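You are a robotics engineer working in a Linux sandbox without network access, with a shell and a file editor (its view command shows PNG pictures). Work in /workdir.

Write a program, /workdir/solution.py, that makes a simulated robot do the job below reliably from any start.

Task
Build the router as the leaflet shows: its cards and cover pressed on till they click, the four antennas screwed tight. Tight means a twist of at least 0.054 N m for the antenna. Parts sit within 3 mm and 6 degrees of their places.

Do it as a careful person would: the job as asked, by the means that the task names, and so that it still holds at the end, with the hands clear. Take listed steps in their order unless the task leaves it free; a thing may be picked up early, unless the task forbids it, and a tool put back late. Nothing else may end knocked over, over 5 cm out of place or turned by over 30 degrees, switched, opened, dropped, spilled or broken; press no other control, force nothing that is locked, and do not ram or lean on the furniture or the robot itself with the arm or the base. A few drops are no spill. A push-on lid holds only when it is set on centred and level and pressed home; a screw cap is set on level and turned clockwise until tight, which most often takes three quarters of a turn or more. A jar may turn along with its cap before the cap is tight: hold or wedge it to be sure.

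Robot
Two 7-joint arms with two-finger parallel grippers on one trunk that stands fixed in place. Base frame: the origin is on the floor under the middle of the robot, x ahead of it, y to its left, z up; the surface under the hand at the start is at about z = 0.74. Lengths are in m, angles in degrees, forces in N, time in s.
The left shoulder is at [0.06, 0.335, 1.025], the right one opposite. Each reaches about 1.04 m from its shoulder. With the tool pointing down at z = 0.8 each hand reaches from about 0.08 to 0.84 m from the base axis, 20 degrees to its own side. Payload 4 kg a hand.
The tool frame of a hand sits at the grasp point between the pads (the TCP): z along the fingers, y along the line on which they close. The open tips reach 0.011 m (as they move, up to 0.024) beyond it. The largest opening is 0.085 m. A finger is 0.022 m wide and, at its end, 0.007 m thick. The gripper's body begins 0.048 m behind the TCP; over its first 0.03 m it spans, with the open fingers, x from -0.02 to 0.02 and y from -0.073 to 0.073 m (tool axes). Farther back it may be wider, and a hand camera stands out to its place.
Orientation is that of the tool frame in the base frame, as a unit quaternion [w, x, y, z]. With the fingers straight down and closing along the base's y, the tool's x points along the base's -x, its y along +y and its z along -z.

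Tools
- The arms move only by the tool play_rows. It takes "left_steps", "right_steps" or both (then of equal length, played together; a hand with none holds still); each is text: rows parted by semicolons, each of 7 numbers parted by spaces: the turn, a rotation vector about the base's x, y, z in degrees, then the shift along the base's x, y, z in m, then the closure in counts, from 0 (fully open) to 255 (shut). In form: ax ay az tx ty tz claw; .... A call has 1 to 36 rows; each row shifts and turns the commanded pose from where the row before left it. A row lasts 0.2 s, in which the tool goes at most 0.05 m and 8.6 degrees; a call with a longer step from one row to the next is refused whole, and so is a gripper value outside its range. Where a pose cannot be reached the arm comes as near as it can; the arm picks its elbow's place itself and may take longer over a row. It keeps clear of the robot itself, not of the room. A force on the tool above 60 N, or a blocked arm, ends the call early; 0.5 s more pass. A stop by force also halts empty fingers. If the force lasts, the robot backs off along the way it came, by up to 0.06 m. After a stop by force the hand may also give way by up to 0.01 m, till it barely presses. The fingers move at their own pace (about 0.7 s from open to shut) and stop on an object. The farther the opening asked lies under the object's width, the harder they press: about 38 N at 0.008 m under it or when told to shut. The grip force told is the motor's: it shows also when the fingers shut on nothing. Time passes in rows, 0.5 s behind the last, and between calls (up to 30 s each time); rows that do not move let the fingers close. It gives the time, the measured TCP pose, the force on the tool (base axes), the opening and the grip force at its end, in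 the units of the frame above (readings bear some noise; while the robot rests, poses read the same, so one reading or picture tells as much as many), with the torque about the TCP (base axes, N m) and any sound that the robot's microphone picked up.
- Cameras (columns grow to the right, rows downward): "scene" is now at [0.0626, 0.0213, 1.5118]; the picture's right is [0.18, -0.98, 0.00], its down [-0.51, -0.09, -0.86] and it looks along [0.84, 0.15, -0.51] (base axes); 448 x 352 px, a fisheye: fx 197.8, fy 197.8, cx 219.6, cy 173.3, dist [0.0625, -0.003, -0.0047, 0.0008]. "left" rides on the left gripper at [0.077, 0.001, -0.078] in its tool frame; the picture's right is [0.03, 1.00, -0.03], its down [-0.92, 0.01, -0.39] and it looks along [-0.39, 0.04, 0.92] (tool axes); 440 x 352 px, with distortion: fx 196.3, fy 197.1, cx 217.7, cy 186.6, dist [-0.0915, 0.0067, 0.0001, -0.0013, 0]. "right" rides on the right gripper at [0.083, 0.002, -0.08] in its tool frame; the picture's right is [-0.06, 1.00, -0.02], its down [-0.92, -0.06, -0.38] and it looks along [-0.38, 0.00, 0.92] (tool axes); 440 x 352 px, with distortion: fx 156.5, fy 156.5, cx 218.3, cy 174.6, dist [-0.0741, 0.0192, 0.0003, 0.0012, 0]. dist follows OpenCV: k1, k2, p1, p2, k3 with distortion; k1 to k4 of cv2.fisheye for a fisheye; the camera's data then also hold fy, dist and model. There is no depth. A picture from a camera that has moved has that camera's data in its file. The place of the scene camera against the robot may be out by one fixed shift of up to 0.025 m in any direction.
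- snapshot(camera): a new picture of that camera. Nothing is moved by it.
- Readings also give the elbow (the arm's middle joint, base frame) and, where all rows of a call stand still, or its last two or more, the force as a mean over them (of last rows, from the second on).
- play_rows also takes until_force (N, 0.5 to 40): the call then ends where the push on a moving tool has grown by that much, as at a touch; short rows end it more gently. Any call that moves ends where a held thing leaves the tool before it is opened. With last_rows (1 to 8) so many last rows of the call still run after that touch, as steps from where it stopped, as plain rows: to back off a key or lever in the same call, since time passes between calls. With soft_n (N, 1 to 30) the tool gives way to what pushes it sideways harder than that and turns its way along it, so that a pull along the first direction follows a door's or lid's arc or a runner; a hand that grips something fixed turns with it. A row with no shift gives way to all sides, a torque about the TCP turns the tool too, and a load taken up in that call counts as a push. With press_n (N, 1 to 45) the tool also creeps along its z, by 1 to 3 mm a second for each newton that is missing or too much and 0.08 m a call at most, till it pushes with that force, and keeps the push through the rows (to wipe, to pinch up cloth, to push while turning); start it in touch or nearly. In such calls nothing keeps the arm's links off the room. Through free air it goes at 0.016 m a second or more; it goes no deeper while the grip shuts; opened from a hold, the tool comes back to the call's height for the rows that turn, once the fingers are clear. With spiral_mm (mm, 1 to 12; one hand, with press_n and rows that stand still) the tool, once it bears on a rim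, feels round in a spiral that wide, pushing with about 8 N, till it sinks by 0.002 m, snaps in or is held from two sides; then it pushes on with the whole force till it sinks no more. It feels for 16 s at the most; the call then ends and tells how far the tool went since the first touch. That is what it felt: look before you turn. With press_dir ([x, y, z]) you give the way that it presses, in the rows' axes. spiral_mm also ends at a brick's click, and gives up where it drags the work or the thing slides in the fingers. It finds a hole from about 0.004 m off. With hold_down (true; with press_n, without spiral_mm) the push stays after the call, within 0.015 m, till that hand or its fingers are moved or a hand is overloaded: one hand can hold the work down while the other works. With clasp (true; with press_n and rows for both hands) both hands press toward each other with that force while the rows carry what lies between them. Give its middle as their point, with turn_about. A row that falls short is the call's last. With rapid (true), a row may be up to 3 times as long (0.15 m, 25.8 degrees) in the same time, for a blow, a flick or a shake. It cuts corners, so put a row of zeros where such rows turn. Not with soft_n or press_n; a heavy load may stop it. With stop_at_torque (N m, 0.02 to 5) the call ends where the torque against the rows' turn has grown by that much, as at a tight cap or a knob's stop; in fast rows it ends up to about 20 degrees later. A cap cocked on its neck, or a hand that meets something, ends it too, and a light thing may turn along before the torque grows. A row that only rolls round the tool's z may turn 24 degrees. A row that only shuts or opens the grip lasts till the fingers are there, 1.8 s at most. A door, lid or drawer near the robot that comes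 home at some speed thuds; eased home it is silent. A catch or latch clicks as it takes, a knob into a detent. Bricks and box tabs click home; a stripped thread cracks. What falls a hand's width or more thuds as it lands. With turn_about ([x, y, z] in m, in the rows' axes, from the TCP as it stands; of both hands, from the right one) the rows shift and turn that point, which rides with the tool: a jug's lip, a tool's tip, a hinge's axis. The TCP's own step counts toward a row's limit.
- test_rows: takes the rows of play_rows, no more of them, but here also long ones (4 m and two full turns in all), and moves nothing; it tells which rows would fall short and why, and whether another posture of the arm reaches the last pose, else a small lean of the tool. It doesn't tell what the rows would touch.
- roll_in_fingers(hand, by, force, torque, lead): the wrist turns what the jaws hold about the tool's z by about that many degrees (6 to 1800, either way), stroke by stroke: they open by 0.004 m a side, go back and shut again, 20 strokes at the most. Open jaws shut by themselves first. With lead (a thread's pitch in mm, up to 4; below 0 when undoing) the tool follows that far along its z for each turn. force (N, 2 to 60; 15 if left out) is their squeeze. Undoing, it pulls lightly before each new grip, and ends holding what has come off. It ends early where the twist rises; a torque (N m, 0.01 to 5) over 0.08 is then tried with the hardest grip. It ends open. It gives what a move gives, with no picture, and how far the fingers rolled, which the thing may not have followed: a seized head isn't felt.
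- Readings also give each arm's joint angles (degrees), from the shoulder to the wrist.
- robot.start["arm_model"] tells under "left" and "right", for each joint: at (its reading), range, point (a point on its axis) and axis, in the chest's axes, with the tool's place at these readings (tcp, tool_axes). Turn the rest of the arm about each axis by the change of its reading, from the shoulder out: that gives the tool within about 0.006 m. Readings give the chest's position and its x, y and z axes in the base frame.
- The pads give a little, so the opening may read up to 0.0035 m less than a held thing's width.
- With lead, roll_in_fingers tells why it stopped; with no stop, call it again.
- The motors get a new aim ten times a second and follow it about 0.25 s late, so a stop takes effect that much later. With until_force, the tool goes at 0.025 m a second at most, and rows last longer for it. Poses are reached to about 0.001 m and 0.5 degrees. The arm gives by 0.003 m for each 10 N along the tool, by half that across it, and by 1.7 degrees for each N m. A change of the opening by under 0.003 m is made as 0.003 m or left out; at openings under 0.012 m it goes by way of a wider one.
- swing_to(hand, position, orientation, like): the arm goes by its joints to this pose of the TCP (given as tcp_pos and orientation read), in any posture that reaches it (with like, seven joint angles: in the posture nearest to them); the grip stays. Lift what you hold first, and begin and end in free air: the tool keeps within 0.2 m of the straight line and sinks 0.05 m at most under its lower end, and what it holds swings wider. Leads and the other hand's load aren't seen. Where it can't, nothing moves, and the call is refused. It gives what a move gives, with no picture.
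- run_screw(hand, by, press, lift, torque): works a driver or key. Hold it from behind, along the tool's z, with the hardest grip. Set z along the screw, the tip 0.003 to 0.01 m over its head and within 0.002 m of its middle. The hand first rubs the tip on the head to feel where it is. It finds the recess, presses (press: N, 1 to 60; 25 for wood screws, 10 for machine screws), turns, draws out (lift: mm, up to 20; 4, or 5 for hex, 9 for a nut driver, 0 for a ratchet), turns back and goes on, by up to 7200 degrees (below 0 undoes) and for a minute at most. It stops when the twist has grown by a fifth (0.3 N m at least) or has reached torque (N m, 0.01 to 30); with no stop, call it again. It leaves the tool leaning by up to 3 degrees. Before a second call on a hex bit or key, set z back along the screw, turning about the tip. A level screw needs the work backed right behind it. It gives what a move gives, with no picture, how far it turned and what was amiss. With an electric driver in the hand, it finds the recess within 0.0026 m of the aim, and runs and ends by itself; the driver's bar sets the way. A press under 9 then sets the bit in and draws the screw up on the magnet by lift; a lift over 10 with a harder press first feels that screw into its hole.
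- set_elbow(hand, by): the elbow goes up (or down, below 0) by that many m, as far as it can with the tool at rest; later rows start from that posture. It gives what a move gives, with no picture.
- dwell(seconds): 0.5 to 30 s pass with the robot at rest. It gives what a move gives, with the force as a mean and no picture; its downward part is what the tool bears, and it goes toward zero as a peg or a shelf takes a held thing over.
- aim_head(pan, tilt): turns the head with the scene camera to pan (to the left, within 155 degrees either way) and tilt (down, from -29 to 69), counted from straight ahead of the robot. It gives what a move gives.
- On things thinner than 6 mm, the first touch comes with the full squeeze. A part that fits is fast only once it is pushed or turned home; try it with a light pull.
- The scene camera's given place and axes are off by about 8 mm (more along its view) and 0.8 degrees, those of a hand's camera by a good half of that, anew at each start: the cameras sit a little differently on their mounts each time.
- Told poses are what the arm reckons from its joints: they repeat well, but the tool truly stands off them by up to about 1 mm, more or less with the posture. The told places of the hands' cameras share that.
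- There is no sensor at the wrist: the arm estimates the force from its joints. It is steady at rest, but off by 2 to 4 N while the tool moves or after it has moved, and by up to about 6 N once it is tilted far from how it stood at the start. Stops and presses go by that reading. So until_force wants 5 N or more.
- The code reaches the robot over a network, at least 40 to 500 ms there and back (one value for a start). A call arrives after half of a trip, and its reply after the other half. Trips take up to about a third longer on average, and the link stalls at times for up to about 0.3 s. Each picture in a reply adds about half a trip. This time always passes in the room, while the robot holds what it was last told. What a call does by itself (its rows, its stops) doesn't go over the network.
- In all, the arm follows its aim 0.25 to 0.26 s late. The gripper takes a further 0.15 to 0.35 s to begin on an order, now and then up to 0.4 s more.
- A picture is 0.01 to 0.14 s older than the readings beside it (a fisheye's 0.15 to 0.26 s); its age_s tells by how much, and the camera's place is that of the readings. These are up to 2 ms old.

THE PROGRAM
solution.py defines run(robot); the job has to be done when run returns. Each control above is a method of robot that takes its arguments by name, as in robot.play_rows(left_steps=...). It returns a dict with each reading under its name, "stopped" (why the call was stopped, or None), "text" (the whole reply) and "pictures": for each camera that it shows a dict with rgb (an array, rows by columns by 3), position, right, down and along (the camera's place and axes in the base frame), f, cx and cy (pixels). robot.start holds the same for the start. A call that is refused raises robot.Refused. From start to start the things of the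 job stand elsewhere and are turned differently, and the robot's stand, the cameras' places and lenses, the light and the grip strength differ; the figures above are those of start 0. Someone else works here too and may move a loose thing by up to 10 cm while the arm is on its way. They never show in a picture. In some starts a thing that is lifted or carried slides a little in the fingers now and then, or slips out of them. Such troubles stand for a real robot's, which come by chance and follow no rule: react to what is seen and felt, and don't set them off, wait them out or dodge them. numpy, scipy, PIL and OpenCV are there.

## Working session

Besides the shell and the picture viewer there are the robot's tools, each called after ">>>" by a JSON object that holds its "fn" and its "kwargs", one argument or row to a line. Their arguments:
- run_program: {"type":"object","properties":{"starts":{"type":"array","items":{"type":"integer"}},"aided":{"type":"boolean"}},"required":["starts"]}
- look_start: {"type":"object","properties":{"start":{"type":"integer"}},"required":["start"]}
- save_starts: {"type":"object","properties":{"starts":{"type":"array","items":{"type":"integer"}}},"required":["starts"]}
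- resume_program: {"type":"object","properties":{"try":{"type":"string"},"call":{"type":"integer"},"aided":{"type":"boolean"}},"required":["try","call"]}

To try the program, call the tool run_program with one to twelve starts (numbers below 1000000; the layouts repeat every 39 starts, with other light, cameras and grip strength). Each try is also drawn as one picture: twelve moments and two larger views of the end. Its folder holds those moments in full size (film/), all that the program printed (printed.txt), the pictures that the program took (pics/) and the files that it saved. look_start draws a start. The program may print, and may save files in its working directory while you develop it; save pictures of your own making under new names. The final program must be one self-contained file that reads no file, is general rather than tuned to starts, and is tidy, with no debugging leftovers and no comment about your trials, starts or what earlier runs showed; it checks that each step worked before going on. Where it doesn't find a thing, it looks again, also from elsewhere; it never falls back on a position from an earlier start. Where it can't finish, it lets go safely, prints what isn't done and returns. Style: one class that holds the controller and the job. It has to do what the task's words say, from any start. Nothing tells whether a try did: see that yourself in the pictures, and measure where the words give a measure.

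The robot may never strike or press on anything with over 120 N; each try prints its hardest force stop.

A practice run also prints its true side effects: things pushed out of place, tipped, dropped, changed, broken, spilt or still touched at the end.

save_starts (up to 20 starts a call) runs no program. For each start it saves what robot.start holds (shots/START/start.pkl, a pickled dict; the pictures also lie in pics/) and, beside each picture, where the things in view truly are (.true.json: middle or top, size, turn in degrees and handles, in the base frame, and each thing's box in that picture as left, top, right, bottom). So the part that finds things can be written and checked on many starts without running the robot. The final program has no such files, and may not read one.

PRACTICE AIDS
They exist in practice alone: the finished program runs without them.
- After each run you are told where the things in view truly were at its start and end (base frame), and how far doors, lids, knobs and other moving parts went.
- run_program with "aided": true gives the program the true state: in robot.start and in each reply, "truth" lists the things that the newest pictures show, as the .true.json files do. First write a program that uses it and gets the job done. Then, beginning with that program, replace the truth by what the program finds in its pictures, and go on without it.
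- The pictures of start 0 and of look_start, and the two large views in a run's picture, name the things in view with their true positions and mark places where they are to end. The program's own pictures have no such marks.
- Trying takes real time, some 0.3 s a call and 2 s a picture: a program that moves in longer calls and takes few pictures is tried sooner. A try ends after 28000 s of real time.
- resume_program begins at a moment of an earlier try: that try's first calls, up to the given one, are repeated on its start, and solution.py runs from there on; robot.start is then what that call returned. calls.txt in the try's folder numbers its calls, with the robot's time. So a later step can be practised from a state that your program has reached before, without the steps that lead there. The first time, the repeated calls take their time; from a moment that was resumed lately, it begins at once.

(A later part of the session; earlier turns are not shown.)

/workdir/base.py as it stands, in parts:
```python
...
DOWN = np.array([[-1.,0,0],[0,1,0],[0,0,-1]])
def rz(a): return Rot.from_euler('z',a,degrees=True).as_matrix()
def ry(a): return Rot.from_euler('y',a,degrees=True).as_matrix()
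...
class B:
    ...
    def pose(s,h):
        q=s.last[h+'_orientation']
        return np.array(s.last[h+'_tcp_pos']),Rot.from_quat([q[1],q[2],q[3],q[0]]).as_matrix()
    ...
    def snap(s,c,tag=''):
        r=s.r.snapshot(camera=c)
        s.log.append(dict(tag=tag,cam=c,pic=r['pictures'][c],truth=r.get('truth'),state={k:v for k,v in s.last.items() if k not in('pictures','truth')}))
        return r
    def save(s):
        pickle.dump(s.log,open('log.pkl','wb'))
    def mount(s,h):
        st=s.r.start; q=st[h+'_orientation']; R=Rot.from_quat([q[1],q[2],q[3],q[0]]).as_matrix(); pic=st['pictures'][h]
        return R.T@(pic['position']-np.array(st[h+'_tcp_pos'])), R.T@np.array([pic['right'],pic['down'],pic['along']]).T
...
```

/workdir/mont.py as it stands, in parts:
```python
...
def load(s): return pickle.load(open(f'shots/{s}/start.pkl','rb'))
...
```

>>> {"fn": "run_program", "kwargs": {
  "starts": [5],
  "aided": true
}}

```text
start 5: the program ran to its end; ended at 24 s after 21 calls; force stops 0; side effects: none; picture: runs/004_start5/film.png
truly, at the start (base frame, m): main board middle [0.416, -0.317, 0.768], turned 87.0 degrees; copper heat sink middle [0.61, -0.104, 0.765], turned -53.0 degrees; small heat sink middle [0.501, -0.342, 0.764], turned -146.0 degrees; small heat sink middle [0.679, -0.119, 0.764], turned 79.0 degrees; cooling fan middle [0.638, -0.258, 0.762], turned 21.0 degrees; backup battery middle [0.697, -0.304, 0.766], turned 86.0 degrees; light guide middle [0.677, -0.169, 0.766], turned 81.0 degrees; blue radio card middle [0.607, -0.186, 0.761], turned 66.0 degrees; red radio card middle [0.701, -0.199, 0.761], turned 88.0 degrees; yellow radio card middle [0.55, -0.316, 0.761], turned 160.0 degrees; router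 cover middle [0.43, 0.322, 0.771], turned -86.0 degrees; antenna middle [0.563, 0.439, 0.822], turned -54.0 degrees; antenna middle [0.579, 0.399, 0.822], turned -26.0 degrees; antenna middle [0.569, 0.29, 0.822], turned -103.0 degrees; antenna middle [0.593, 0.254, 0.822], turned -84.0 degrees; teal router board middle [0.524, 0.059, 0.76], turned -84.0 degrees
truly, at the end (base frame, m): main board middle [0.416, -0.317, 0.768], turned 87.0 degrees; copper heat sink middle [0.61, -0.104, 0.765], turned -53.0 degrees; small heat sink middle [0.501, -0.342, 0.764], turned -146.0 degrees; small heat sink middle [0.679, -0.119, 0.764], turned 79.0 degrees; cooling fan middle [0.638, -0.258, 0.762], turned 21.0 degrees; backup battery middle [0.697, -0.304, 0.766], turned 86.0 degrees; light guide middle [0.677, -0.169, 0.766], turned 81.0 degrees; blue radio card middle [0.607, -0.186, 0.761], turned 66.0 degrees; red radio card middle [0.701, -0.199, 0.761], turned 88.0 degrees; yellow radio card middle [0.55, -0.316, 0.761], turned 160.0 degrees; router cover middle [0.43, 0.322, 0.771], turned -86.0 degrees; antenna middle [0.563, 0.439, 0.822], turned -54.0 degrees; antenna middle [0.579, 0.399, 0.822], turned -26.0 degrees; router leaflet middle [0.847, 0.07, 0.874], turned -78.0 degrees; router shell middle [0.561, 0.063, 0.769], turned -84.0 degrees; teal router board middle [0.524, 0.059, 0.76], turned -84.0 degrees
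left_moment: [0.2, -0.17, 0.13]
left_gripper_width: 0.0853
left_grip_force: 0.1
left_joint angles: [21.7, 69.1, -6.4, 5.2, 25.8, 76.0, 145.4]
left_elbow: [0.4269, 0.1899, 1.1761]
left hand out of reach, approached as far as the arm can: row 1 (row 1: joint 4 at its end (1 is at the shoulder); short by 0.038 m and 0.0 degrees)

time_s: 11.9
left_tcp_pos: [0.8109, 0.1787, 0.9345]
left_orientation: [0.3, -0.107, 0.947, 0.034]
left_ft_force: [-1.5, -0.1, -1.6]
left_moment: [0.14, -0.6, -0.06]
left_gripper_width: 0.0853
left_grip_force: 0.0
left_joint angles: [16.7, 48.7, -3.3, 62.8, 30.8, 41.4, 130.5]
left_elbow: [0.3641, 0.2449, 1.3031]

time_s: 13.9
left_tcp_pos: [0.8401, 0.056, 0.9335]
left_orientation: [0.299, -0.108, 0.948, 0.035]
left_ft_force: [-1.2, -0.5, -2.4]
left_moment: [0.17, -0.39, 0.14]
left_gripper_width: 0.0853
left_grip_force: 0.0
left_joint angles: [26.3, 62.1, -3.7, 34.5, 29.8, 58.7, 129.7]
left_elbow: [0.3951, 0.17, 1.222]

time_s: 16.4
left_tcp_pos: [0.8496, 0.0036, 0.9322]
left_orientation: [0.3, -0.111, 0.947, 0.034]
left_ft_force: [-0.7, -0.2, -2.9]
left_moment: [0.21, -0.28, 0.31]
left_gripper_width: 0.0853
left_grip_force: 0.1
left_joint angles: [30.6, 75.4, 0.6, 4.6, 23.7, 74.4, 134.9]
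left_elbow: [0.413, 0.1271, 1.1309]
left hand out of reach, approached as far as the arm can: row 2 (row 2: joint 4 at its end (1 is at the shoulder); short by 0.033 m and 0.0 degrees)

time_s: 19.6
left_tcp_pos: [0.7582, 0.167, 0.857]
left_orientation: [0.298, -0.105, 0.948, 0.032]
left_ft_force: [-0.9, -0.8, -0.7]
left_moment: [0.35, -0.08, 0.38]
left_gripper_width: 0.0853
left_grip_force: 0.1
left_joint angles: [26.6, 48.5, 10.4, 79.8, 26.9, 25.0, 123.9]
left_elbow: [0.3448, 0.193, 1.303]

time_s: 21.5
left_tcp_pos: [0.7873, 0.0444, 0.8568]
left_orientation: [0.299, -0.107, 0.947, 0.035]
left_ft_force: [-0.7, -1.6, -0.5]
left_moment: [0.3, -0.13, 0.26]
left_gripper_width: 0.0853
left_grip_force: 0.0
left_joint angles: [34.6, 58.6, 10.3, 57.1, 23.2, 41.1, 121.5]
left_elbow: [0.3589, 0.1301, 1.243]

time_s: 23.7
left_tcp_pos: [0.813, -0.0762, 0.8562]
left_orientation: [0.3, -0.108, 0.947, 0.031]
left_ft_force: [-1.2, -0.9, -1.5]
left_moment: [0.22, -0.36, 0.3]
left_gripper_width: 0.0853
left_grip_force: 0.0
left_joint angles: [37.5, 82.7, 7.7, 1.3, 19.6, 73.5, 127.1]
left_elbow: [0.3937, 0.0801, 1.077]
left hand out of reach, approached as far as the arm can: row 3 (row 3: joint 4 at its end (1 is at the shoulder); short by 0.005 m and 0.0 degrees)
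```

```bash
cd /workdir && python3 - <<'E'
import pickle,cv2,numpy as np
L=pickle.load(open('runs/004_start5/log.pkl','rb'))
ims=[cv2.resize(l['pic']['rgb'][::-1,::-1][70:300,70:370],None,fx=2.2,fy=2.2,interpolation=cv2.INTER_CUBIC) for l in L[1:]]
cv2.imwrite('v/a.png',np.vstack([np.hstack(ims[i:i+3]) for i in (0,3,6)])[:,:,::-1])
cv2.imwrite('v/b.png',cv2.resize(L[0]['pic']['rgb'][::-1,::-1,::-1],None,fx=3,fy=3,interpolation=cv2.INTER_CUBIC))
E
```

```text
(no output)
```

View /workdir/v/a.png

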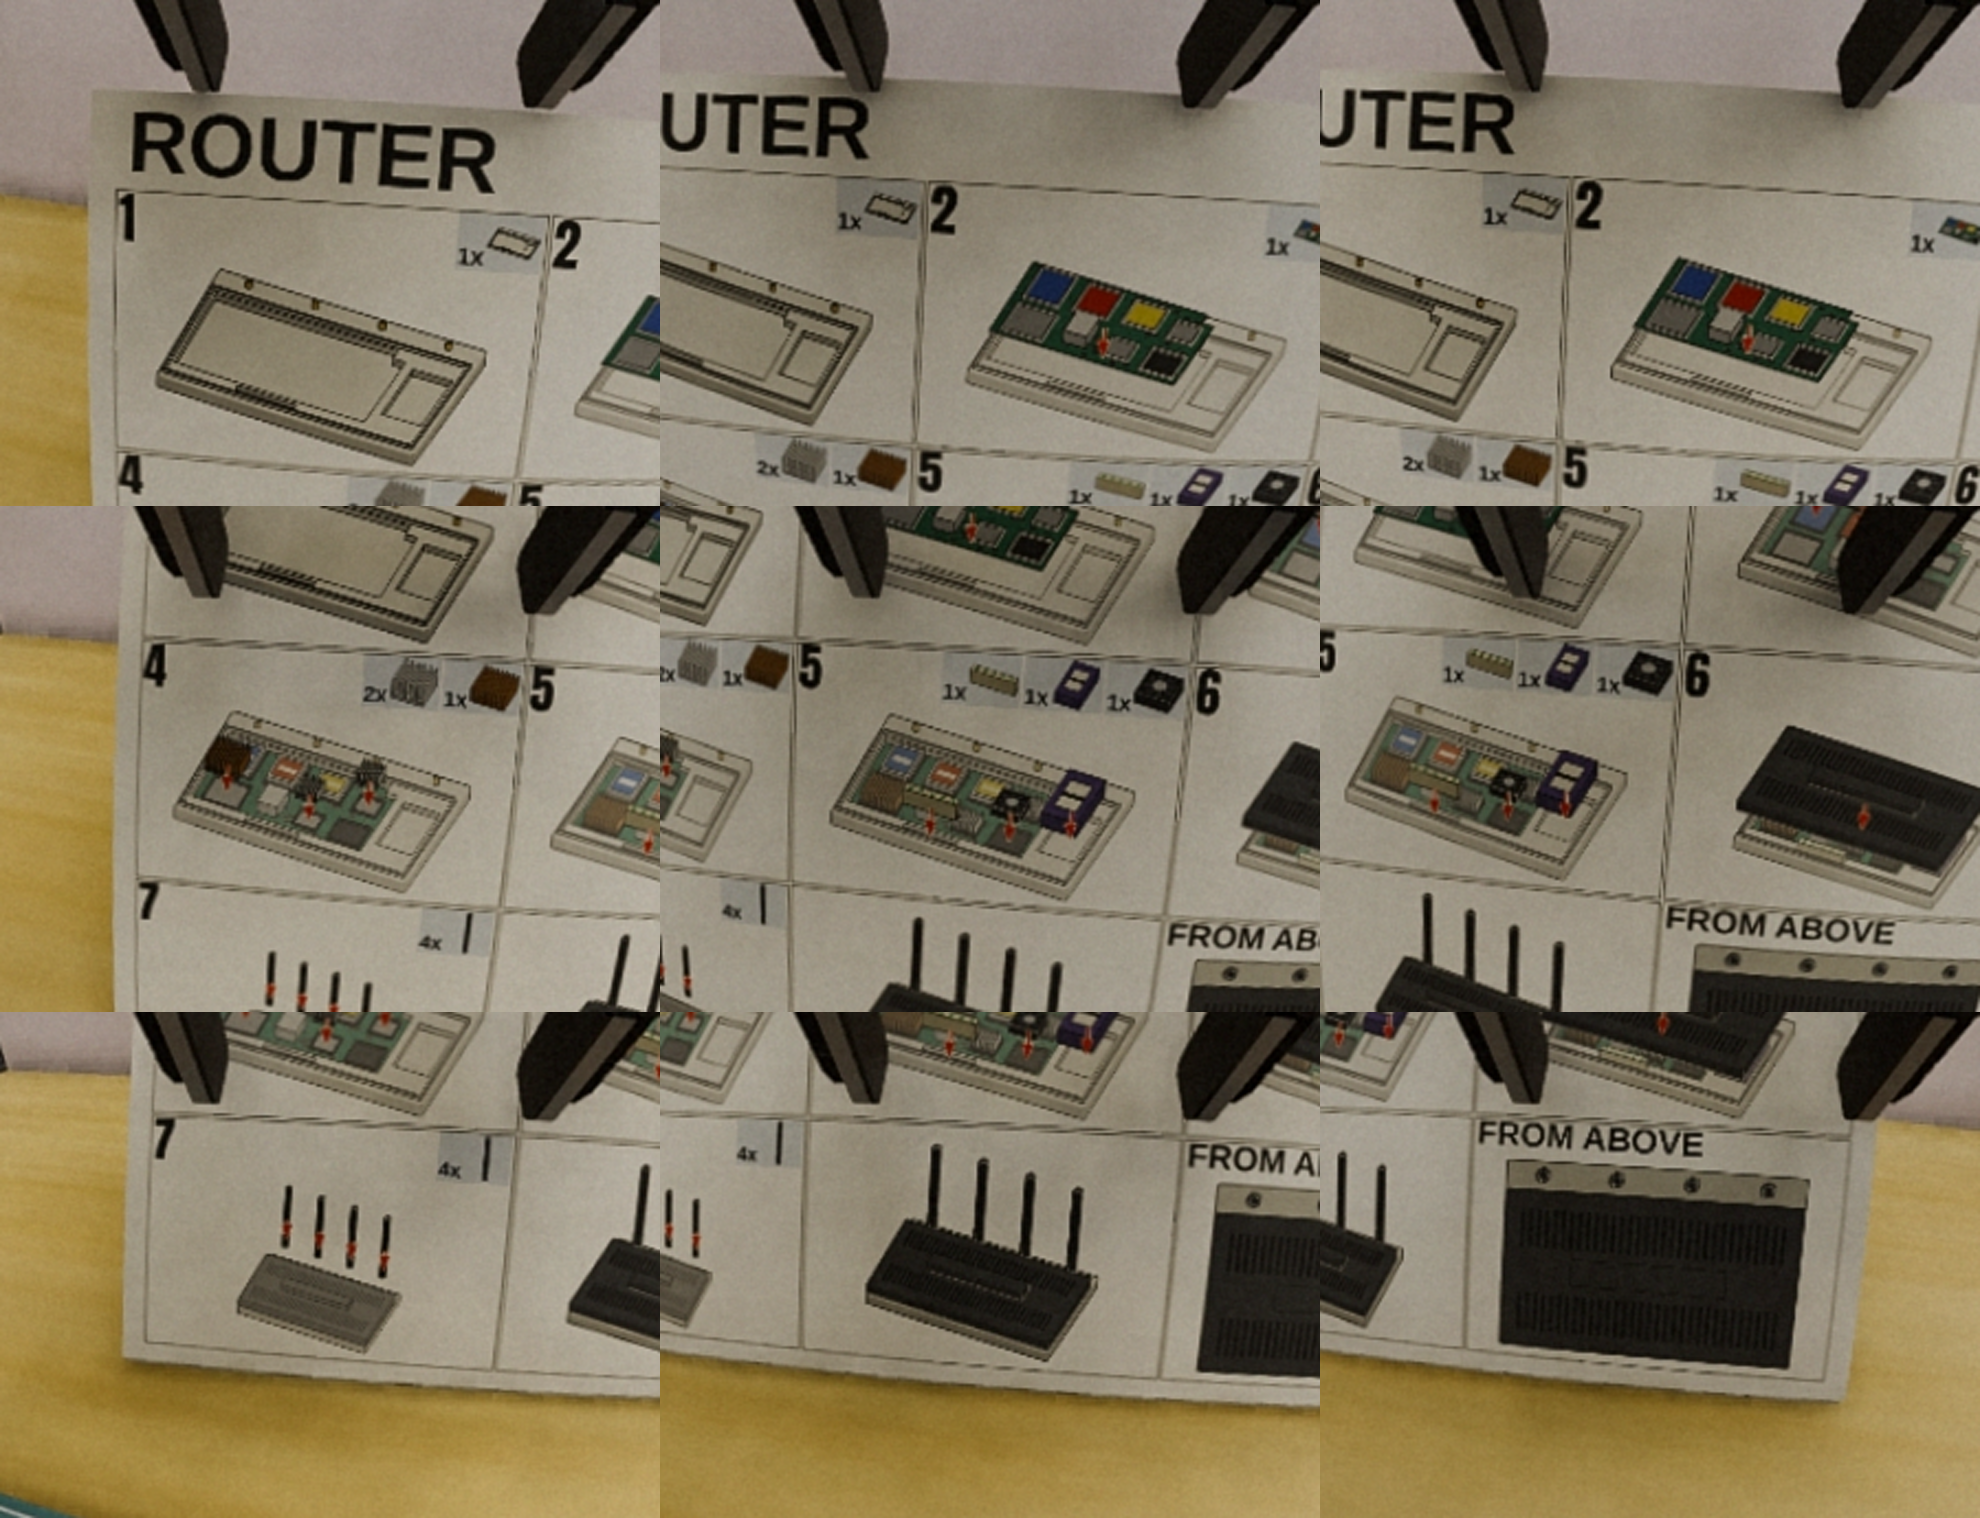

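```bash
cd /workdir && python3 - <<'E'
import json,pickle,numpy as np,collections
by=collections.defaultdict(list)
for s in range(20):
    seen={}
    for c in ['scene','left','right']:
        for t in json.load(open(f'/workdir/shots/{s}/pics/000_{c}.true.json'))['things']:
            seen[(t['name'],tuple(t['centre']))]=t
    for k,t in seen.items(): by[t['name']].append((s,t))
for n,l in by.items():
    C=np.array([t['centre'] for s,t in l])
    print(n,len(l),C.min(0),C.max(0),'tilts',[(s,t['tilt']) for s,t in l if t['tilt']>0])
    if n in('router shell','router cover','main board','teal router board','router leaflet'): print('    ',[(s,t['centre'][:2],t['yaw'],t['size'][0]) for s,t in l])
for s in range(20):
    d=pickle.load(open(f'/workdir/shots/{s}/start.pkl','rb'))
    print(s,d['left_joint angles'],d['right_joint angles'])
import cv2
ims=[]
for s in range(20):
    d=pickle.load(open(f'/workdir/shots/{s}/start.pkl','rb'))
    ims.append(d['pictures']['left']['rgb'][::-1,::-1])
cv2.imwrite('v/a.png',np.vstack([np.hstack(ims[i:i+4]) for i in range(0,20,4)])[:,:,::-1])
ims=[]
for s in range(20):
    d=pickle.load(open(f'/workdir/shots/{s}/start.pkl','rb'))
    ims.append(d['pictures']['right']['rgb'][::-1,::-1])
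cv2.imwrite('v/b.png',np.vstack([np.hstack(ims[i:i+4]) for i in range(0,20,4)])[:,:,::-1])
E
```

```text
main board 20 [ 0.416 -0.426  0.75 ] [ 0.573 -0.134  0.771] tilts [(0, 4), (1, 12), (3, 12), (4, 5), (5, 4), (6, 12), (11, 11), (12, 4), (13, 5), (16, 12), (17, 4), (18, 3)]
     [(0, [0.517, -0.246], -96.0, 0.168), (1, [0.42, -0.16], -91.0, 0.179), (2, [0.511, -0.354], -92.0, 0.175), (3, [0.43, -0.366], 92.0, 0.175), (4, [0.49, -0.289], -86.0, 0.173), (5, [0.416, -0.317], 87.0, 0.169), (6, [0.463, -0.302], 93.0, 0.168), (7, [0.486, -0.33], 92.0, 0.168), (8, [0.566, -0.426], 153.0, 0.172), (9, [0.491, -0.232], -93.0, 0.173), (10, [0.5, -0.295], 48.0, 0.17), (11, [0.452, -0.215], -91.0, 0.171), (12, [0.533, -0.284], -167.0, 0.173), (13, [0.494, -0.361], 168.0, 0.18), (14, [0.573, -0.175], 79.0, 0.172), (15, [0.516, -0.134], 21.0, 0.178), (16, [0.471, -0.21], -73.0, 0.172), (17, [0.483, -0.388], 49.0, 0.176), (18, [0.506, -0.211], 100.0, 0.18), (19, [0.497, -0.22], 41.0, 0.179)]
copper heat sink 20 [ 0.501 -0.356  0.744] [ 0.787 -0.066  0.767] tilts [(17, 12)]
small heat sink 40 [ 0.426 -0.472  0.738] [ 0.875 -0.085  0.765] tilts [(7, 25)]
cooling fan 20 [ 0.569 -0.455  0.744] [ 0.729 -0.245  0.764] tilts []
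backup battery 20 [ 0.569 -0.462  0.745] [ 0.811 -0.105  0.767] tilts [(3, 17), (11, 12), (16, 10), (18, 22)]
light guide 20 [ 0.558 -0.419  0.746] [ 0.819 -0.026  0.768] tilts []
blue radio card 20 [ 0.484 -0.487  0.743] [0.894 0.047 0.762] tilts [(2, 12), (14, 12)]
red radio card 20 [ 0.401 -0.424  0.735] [ 0.806 -0.038  0.762] tilts [(4, 13), (6, 14)]
yellow radio card 20 [ 0.393 -0.486  0.742] [ 0.746 -0.071  0.762] tilts [(2, 25), (3, 16)]
router cover 20 [0.43  0.214 0.753] [0.616 0.421 0.773] tilts []
     [(0, [0.602, 0.322], -95.0, 0.231), (1, [0.49, 0.328], -90.0, 0.247), (2, [0.537, 0.234], -94.0, 0.241), (3, [0.49, 0.269], -90.0, 0.241), (4, [0.485, 0.313], -88.0, 0.239), (5, [0.43, 0.322], -86.0, 0.234), (6, [0.488, 0.248], -87.0, 0.232), (7, [0.5, 0.214], -90.0, 0.232), (8, [0.549, 0.26], -88.0, 0.238), (9, [0.482, 0.332], -89.0, 0.239), (10, [0.53, 0.256], -92.0, 0.234), (11, [0.475, 0.346], -86.0, 0.237), (12, [0.564, 0.289], -95.0, 0.238), (13, [0.554, 0.242], -90.0, 0.248), (14, [0.594, 0.382], -89.0, 0.237), (15, [0.501, 0.421], -87.0, 0.246), (16, [0.508, 0.305], -89.0, 0.238), (17, [0.596, 0.262], -98.0, 0.243), (18, [0.616, 0.262], -97.0, 0.249), (19, [0.523, 0.359], -90.0, 0.247)]
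antenna 77 [0.563 0.135 0.804] [0.784 0.514 0.827] tilts []
teal router board 18 [ 0.524 -0.049  0.741] [0.675 0.144 0.761] tilts []
     [(0, [0.653, 0.05], -93.0, 0.815), (2, [0.594, -0.049], -92.0, 0.85), (3, [0.568, -0.008], -88.0, 0.849), (4, [0.574, 0.042], -86.0, 0.842), (5, [0.524, 0.059], -84.0, 0.824), (6, [0.577, -0.015], -85.0, 0.818), (8, [0.634, -0.01], -86.0, 0.836), (9, [0.563, 0.058], -87.0, 0.843), (10, [0.598, -0.015], -90.0, 0.824), (11, [0.57, 0.08], -84.0, 0.833), (12, [0.615, 0.009], -93.0, 0.839), (13, [0.632, -0.044], -88.0, 0.873), (14, [0.675, 0.111], -87.0, 0.835), (15, [0.596, 0.144], -85.0, 0.864), (16, [0.591, 0.033], -87.0, 0.838), (17, [0.635, -0.025], -96.0, 0.855), (18, [0.66, -0.031], -95.0, 0.877), (19, [0.6, 0.074], -88.0, 0.871)]
router shell 4 [ 0.608 -0.051  0.751] [0.713 0.113 0.769] tilts []
     [(0, [0.69, 0.049], -93.0, 0.231), (1, [0.608, 0.044], -88.0, 0.247), (7, [0.612, -0.051], -88.0, 0.232), (14, [0.713, 0.113], -87.0, 0.237)]
0 [-0.8, 19.0, -38.6, 81.7, 11.8, 83.3, 142.4] [-29.1, 41.5, -61.9, 77.9, 36.3, 81.4, 148.3]
1 [21.3, 35.5, -18.3, 48.3, 10.6, 97.5, 145.1] [-36.6, 37.9, -77.0, 92.9, 37.5, 79.6, 135.1]
2 [27.6, 22.0, -24.3, 87.3, 9.2, 72.8, 127.0] [7.9, 25.3, 44.4, 86.3, -18.0, 75.8, -141.8]
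3 [38.0, 18.3, -6.4, 89.7, 2.1, 72.1, 135.2] [35.8, 31.7, 65.3, 90.1, -29.3, 77.1, -147.0]
4 [15.9, 20.5, -21.1, 78.1, 7.4, 82.7, 143.3] [-39.2, 46.6, -79.3, 82.3, 45.6, 87.6, 142.1]
5 [16.3, 23.3, -22.6, 82.5, 9.0, 75.9, 140.6] [30.7, 34.4, 55.0, 79.2, -28.0, 80.4, -156.1]
6 [22.0, 22.7, -16.7, 73.4, 6.4, 84.8, 141.9] [49.4, 23.7, 78.4, 86.8, -23.2, 88.3, -151.3]
7 [25.8, 38.0, -14.4, 47.9, 8.8, 94.9, 143.6] [30.3, 22.3, 62.7, 93.8, -20.3, 76.4, -144.4]
8 [30.7, 18.3, -16.6, 87.0, 5.3, 75.5, 132.1] [35.7, 28.2, 69.8, 90.2, -26.7, 80.4, -143.4]
9 [13.8, 18.9, -21.5, 77.7, 6.9, 84.7, 145.0] [-44.0, 38.8, -86.8, 92.1, 38.9, 86.3, 135.2]
10 [11.9, 35.7, -29.2, 67.2, 16.7, 81.0, 141.0] [-44.4, 31.4, -81.0, 86.7, 31.0, 88.2, 143.9]
11 [6.2, 22.4, -34.2, 82.8, 12.6, 78.7, 139.2] [-23.0, 36.0, -56.3, 81.1, 30.0, 78.5, 146.0]
12 [21.7, 22.5, -15.9, 77.4, 6.1, 81.0, 142.5] [-39.1, 33.0, -70.7, 86.1, 31.2, 83.0, 147.3]
13 [24.5, 38.2, -17.4, 48.9, 10.6, 94.2, 142.5] [50.4, 21.8, 87.6, 95.3, -22.0, 84.3, -140.7]
14 [-17.8, 31.5, -52.8, 86.5, 25.6, 74.7, 142.4] [-39.1, 33.1, -68.4, 89.1, 31.2, 79.1, 147.8]
15 [-28.8, 34.4, -67.5, 88.7, 32.2, 78.5, 138.4] [-3.5, 18.0, -39.8, 83.2, 11.5, 83.0, 143.7]
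16 [0.9, 33.7, -38.7, 75.2, 20.9, 77.9, 140.9] [-35.2, 40.0, -70.4, 80.2, 37.4, 85.2, 146.6]
17 [42.8, 21.6, -2.6, 90.7, 1.0, 67.7, 134.4] [2.4, 34.7, 43.4, 76.0, -23.5, 78.2, -139.4]
18 [27.6, 22.3, -24.3, 87.8, 9.5, 71.9, 126.7] [40.3, 28.0, 70.5, 80.1, -26.3, 89.7, -152.0]
19 [11.5, 20.7, -27.4, 75.5, 9.4, 85.9, 141.9] [41.7, 31.0, 67.3, 90.6, -29.0, 77.9, -151.3]
```

View /workdir/v/a.png

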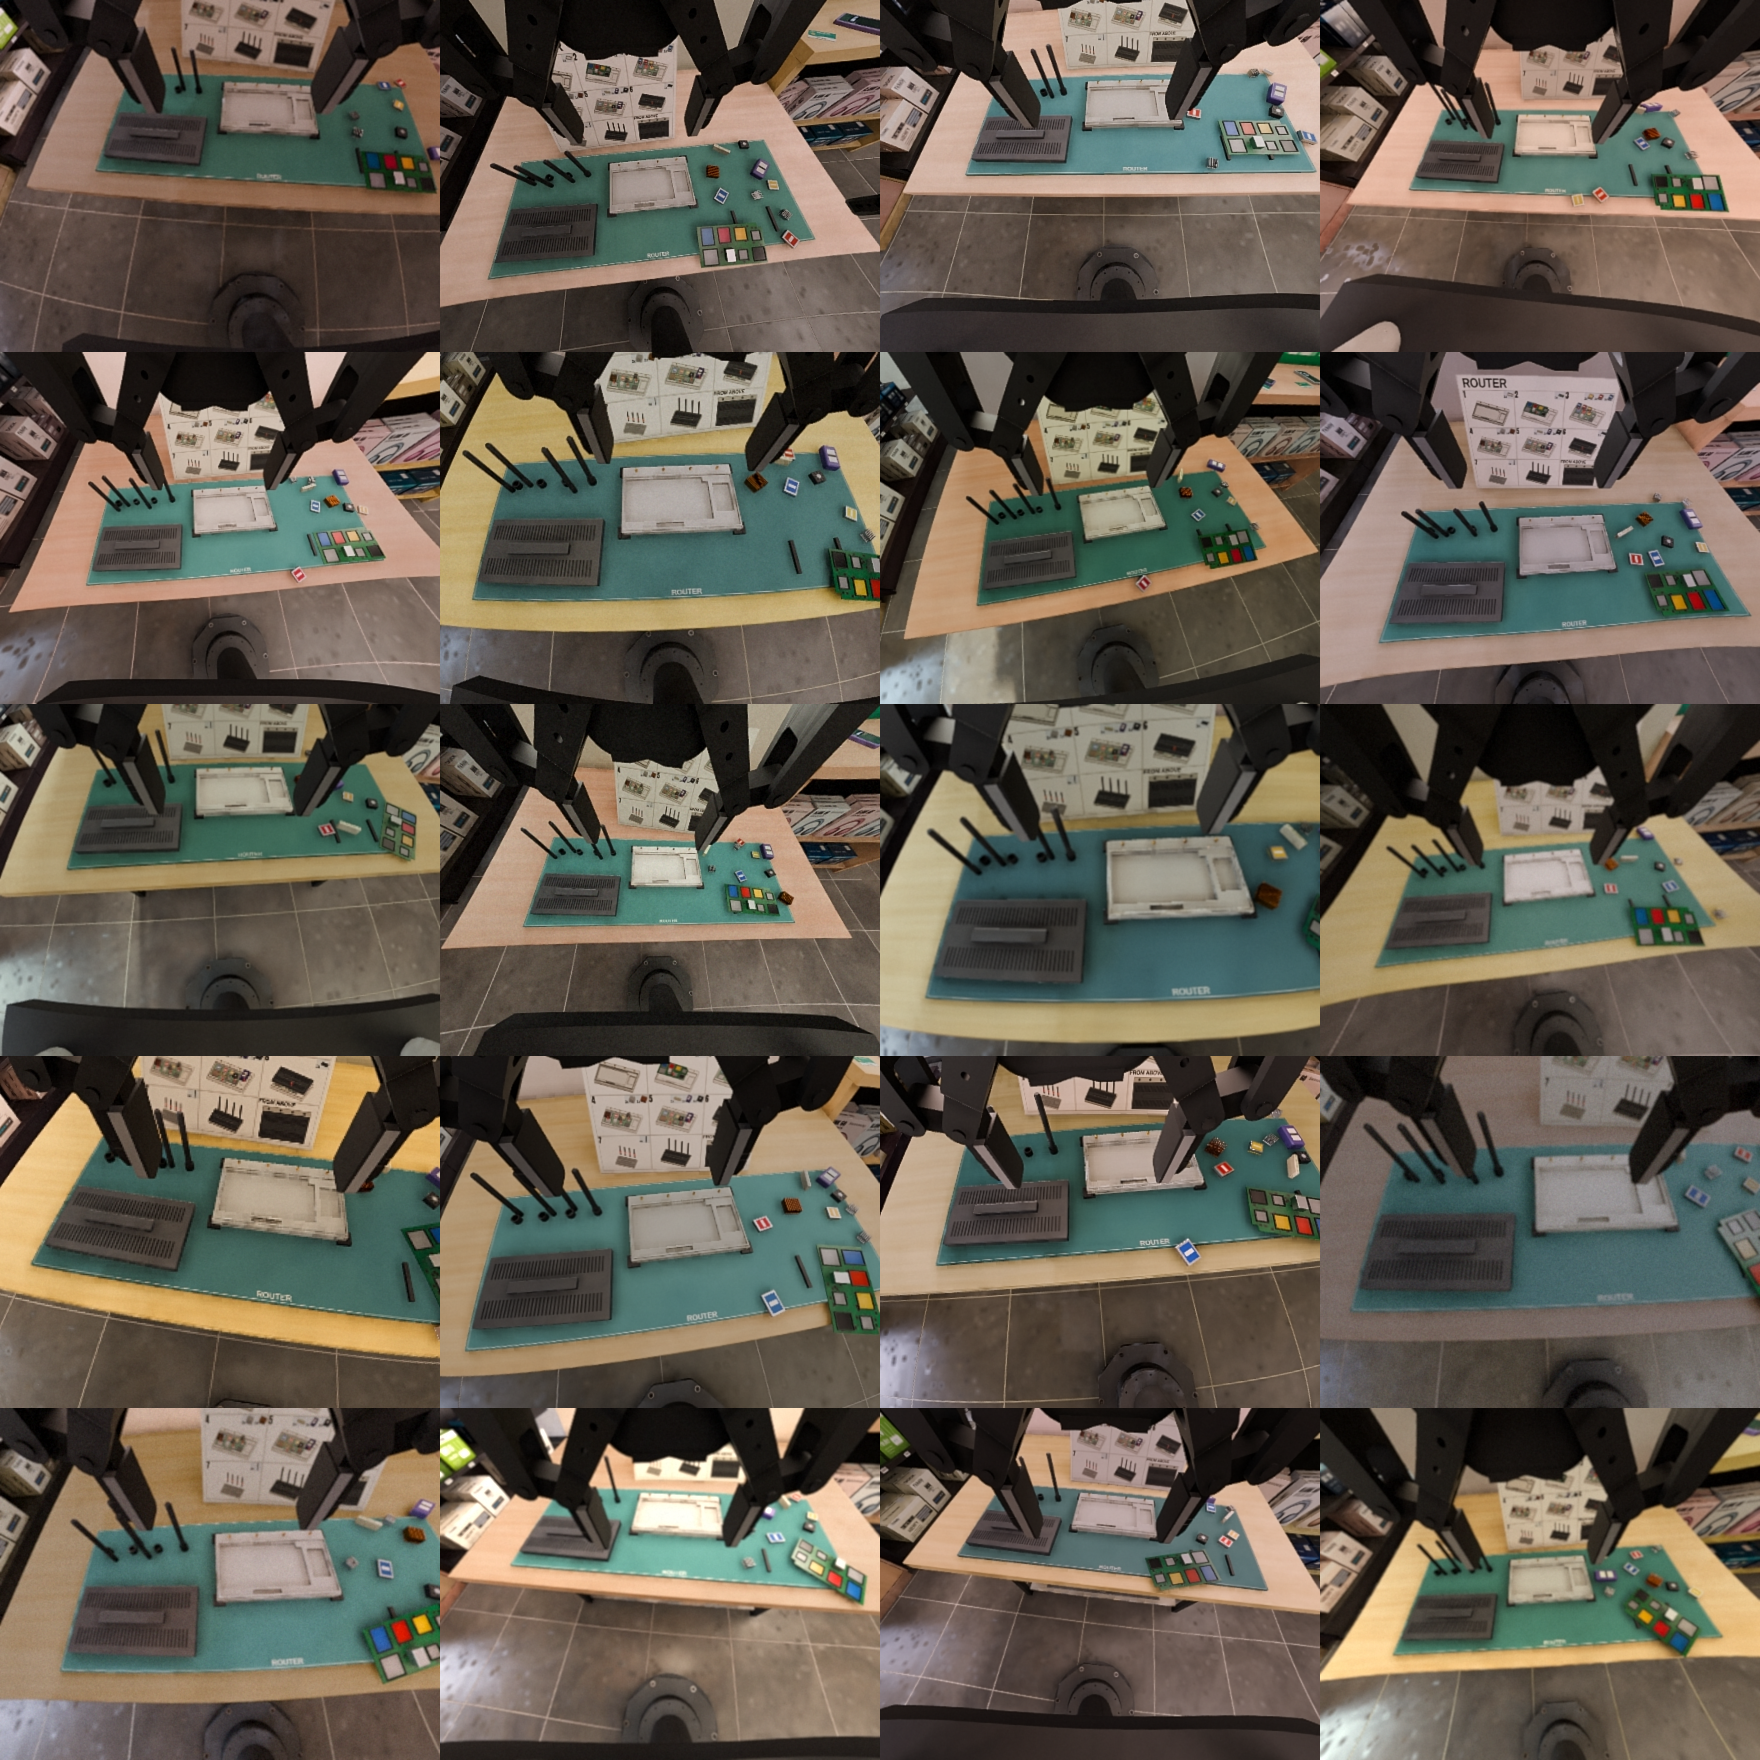

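View /workdir/v/b.png

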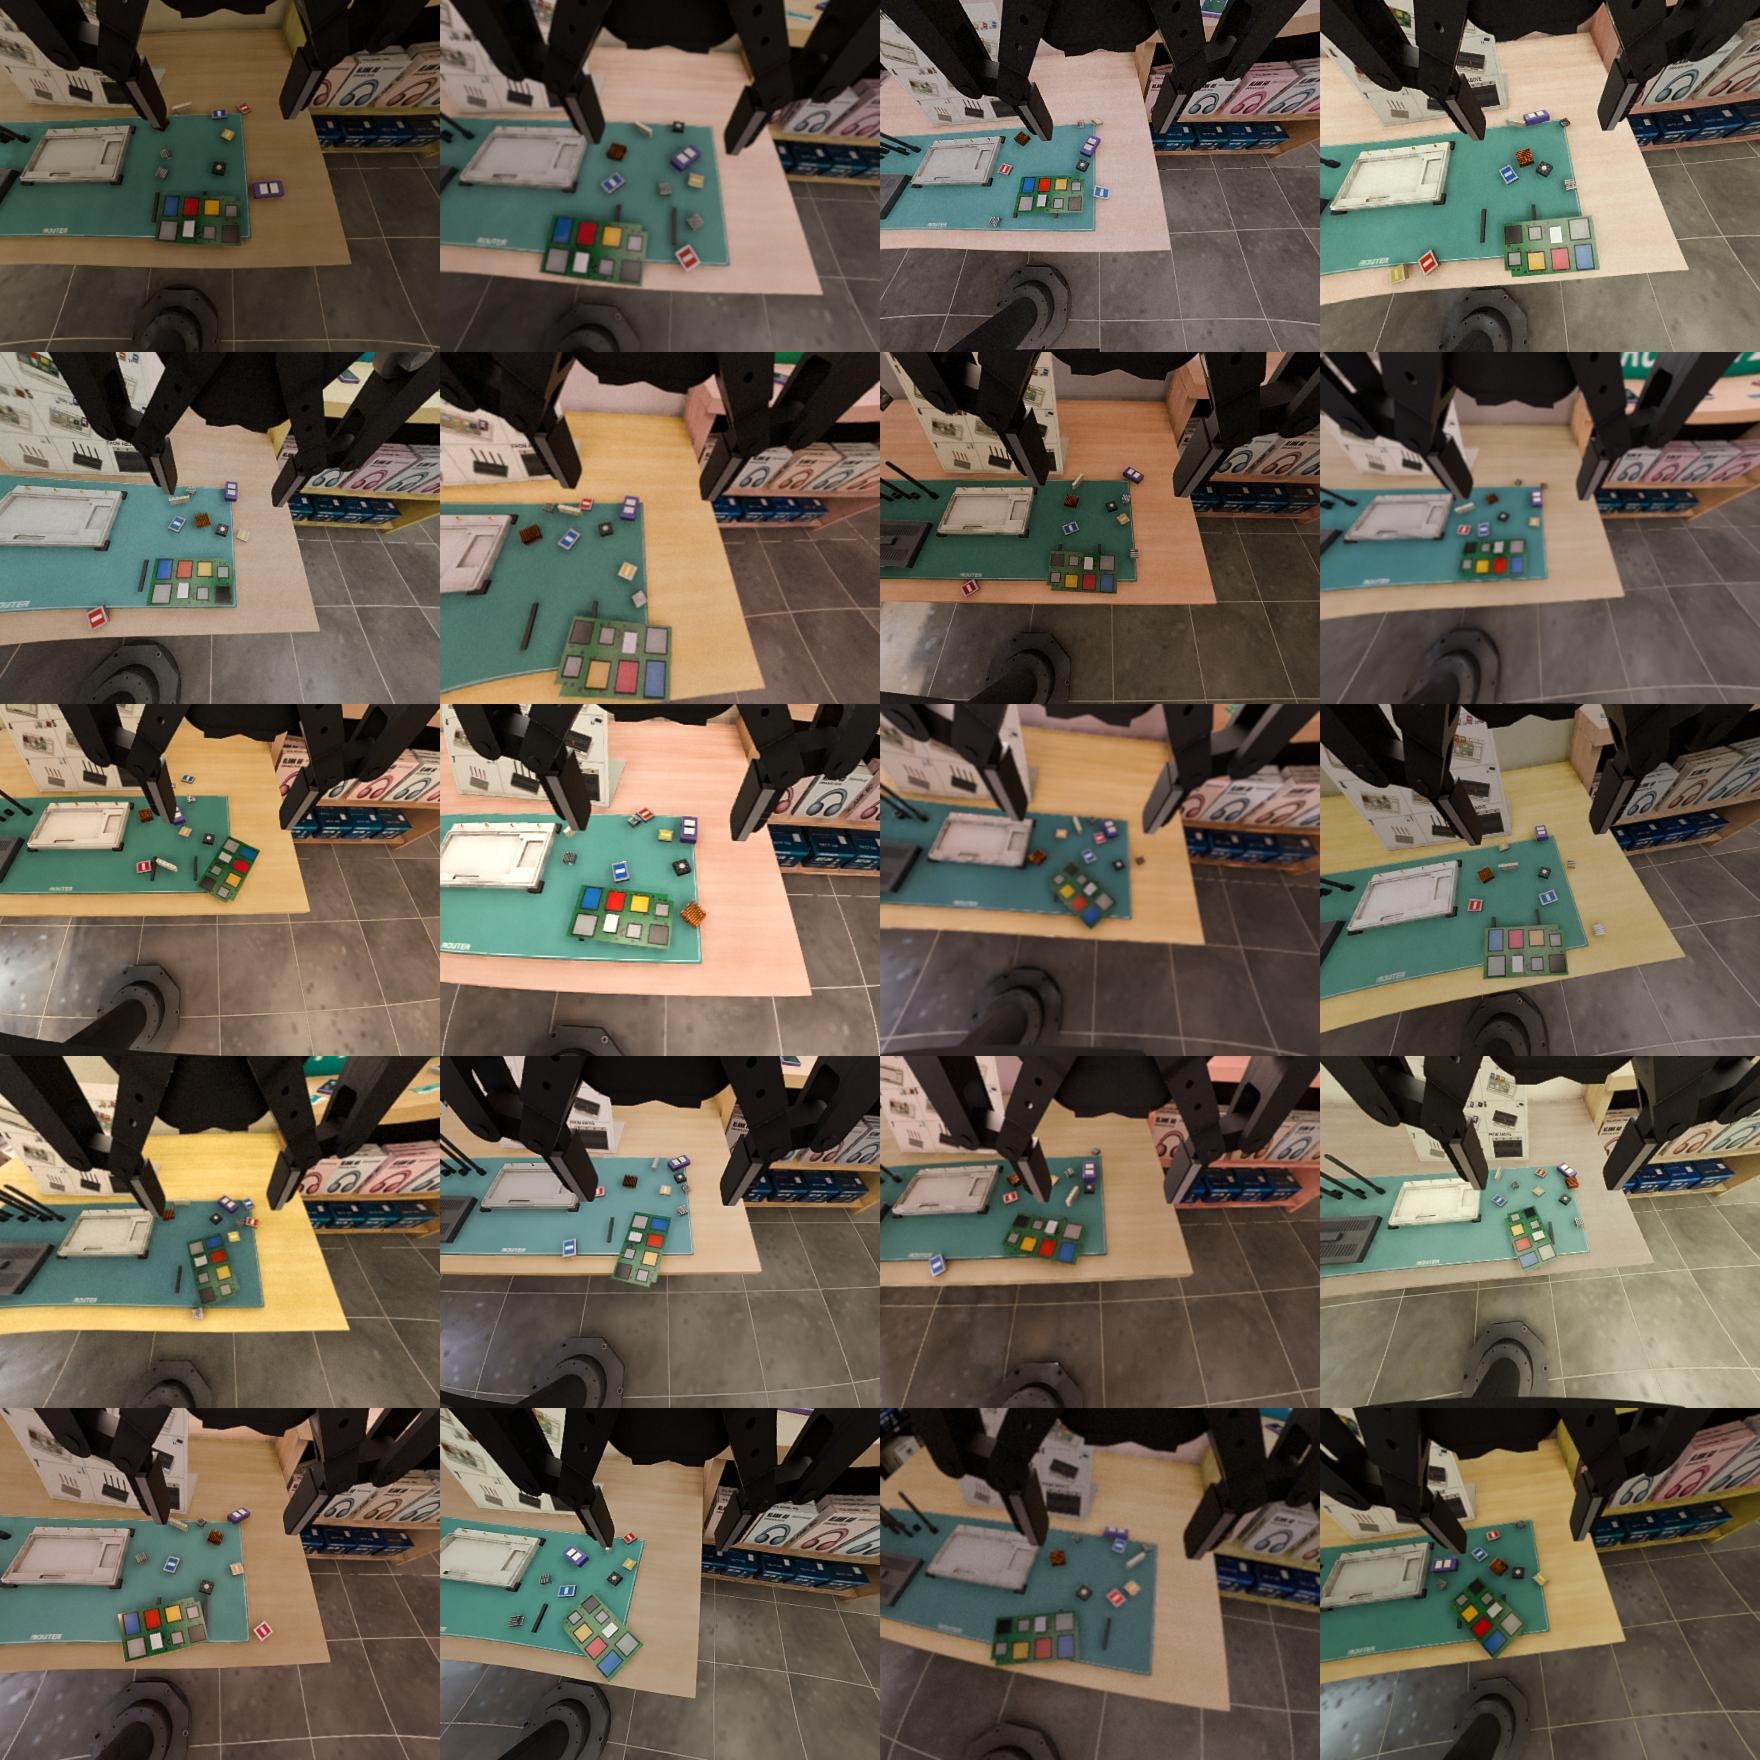

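```bash
cd /workdir
cat >> base.py <<'E'
    def fk(s,h,q):
        m=s.r.start['arm_model'][h]; R=np.eye(3); t=np.array(s.r.start['chest position'],float); A=[];P=[]
        for a,p,d in zip(m['axis'],m['point'],np.radians(np.array(q)-m['at'])):
            a=np.array(a)/np.linalg.norm(a); p=np.array(p)
            A.append(R@a);P.append(R@p+t)
            Q=Rot.from_rotvec(a*d).as_matrix(); t=t+R@(p-Q@p); R=R@Q
        x=R@np.array(m['tcp'])+t; A=np.array(A);P=np.array(P)
        return x,R@np.array(m['tool_axes']).T,np.vstack([np.cross(A,x-P).T,A.T]),P
    def ik(s,h,p,R,j3=0):
        best=None
        sg=-1 if h=='left' else 1
        az=np.degrees(np.arctan2(p[1]+sg*0.33,p[0]-0.06))
        lim=np.array(s.r.start['arm_model'][h]['range'])
        q=np.array([sg*az,40,j3,80,0,60,0.])
        x,Q,J,_=s.fk(h,q)
        e=Rot.from_matrix(Q.T@R).as_rotvec(degrees=True); q[6]=e[2]*np.sign(J[3:,6]@Q[:,2])
        for i in range(60):
            x,Q,J,_=s.fk(h,q)
            e=np.r_[p-x,0.3*Rot.from_matrix(R@Q.T).as_rotvec()]; J[3:]*=0.3; J[:,2]=0
            if np.linalg.norm(e)<1e-4: break
            d=np.degrees(J.T@np.linalg.solve(J@J.T+1e-4*np.eye(6),e)); d*=min(1,20/abs(d).max())
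            q+=d; q[:6]=np.clip(q[:6],lim[:6,0],lim[:6,1])
        q[6]=(q[6]+180)%360-180
        return q,np.linalg.norm(e)
    def go(s,h,p,R):
        q,e=s.ik(h,np.array(p),R)
        if e>2e-3: print('unreachable',p,e); return False
        x=Rot.from_matrix(R).as_quat()
        q[6]=np.clip(q[6],-170,170)
        try:
            s.last=s.r.swing_to(hand=h,position=[float(v) for v in p],orientation=[float(x[3]),*map(float,x[:3])],like=[float(v) for v in q])
        except s.r.Refused as ex:
            print('refused',ex); return False
        p1,R1=s.pose(h)
        print('go',np.round(q),s.last[h+'_joint angles'],np.round((p1-p)*1000,1),np.round(Rot.from_matrix(R1@R.T).as_rotvec(degrees=True),2),s.last['time_s'],s.last['stopped'])
        return True
    def view(s,h,pt,dist,yaw,tilt,tag=''):
        R=rz(yaw)@ry(tilt)@DOWN
        c,M=s.mount(h)
        d=M@np.array([0,-0.15,1]); d/=np.linalg.norm(d)
        p=np.array(pt)-R@d*dist-R@c
        if s.go(h,p,R):
            s.last=s.r.dwell(seconds=0.5)
            return s.snap(h,tag)
E
cat base.py > solution.py; cat >> solution.py <<'E'
def run(robot):
    import time; t0=time.time()
    b=B(robot)
    T={t['name']:t for t in robot.start['truth']}
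    b.go('left',[0.35,0.5,1.05],rz(180)@DOWN)
    b.go('right',[0.45,-0.25,1.0],rz(180)@DOWN)
    sh=np.array([0.601,0.06,0.76])
    r=b.view('right',sh,0.27,180,10,'shell')
    for t in r['truth']: T[t['name']]=t
    sh=np.array(T['router shell']['centre'])
    for yaw,tilt in ((90,15),(135,-10),(180,-15),(225,0),(270,15),(320,0),(360,-10)):
        b.view('right',sh,0.22,yaw,tilt,'shell')
    for dy in (-0.07,0.06):
        for yaw,tilt in ((360,0),(270,0),(180,0)):
            b.view('right',sh+[0,dy,0],0.185,yaw,tilt,'shell')
    b.go('right',[0.5,-0.1,0.95],rz(180)@DOWN)
    bd=np.array(T['main board']['centre'])
    for yaw,tilt in ((180,-10),(90,-10),(45,10),(135,20),(270,-10),(350,-10)):
        b.view('right',bd,0.18,yaw,tilt,'board')
    b.save(); print(time.time()-t0)
E
```

```text
(no output)
```

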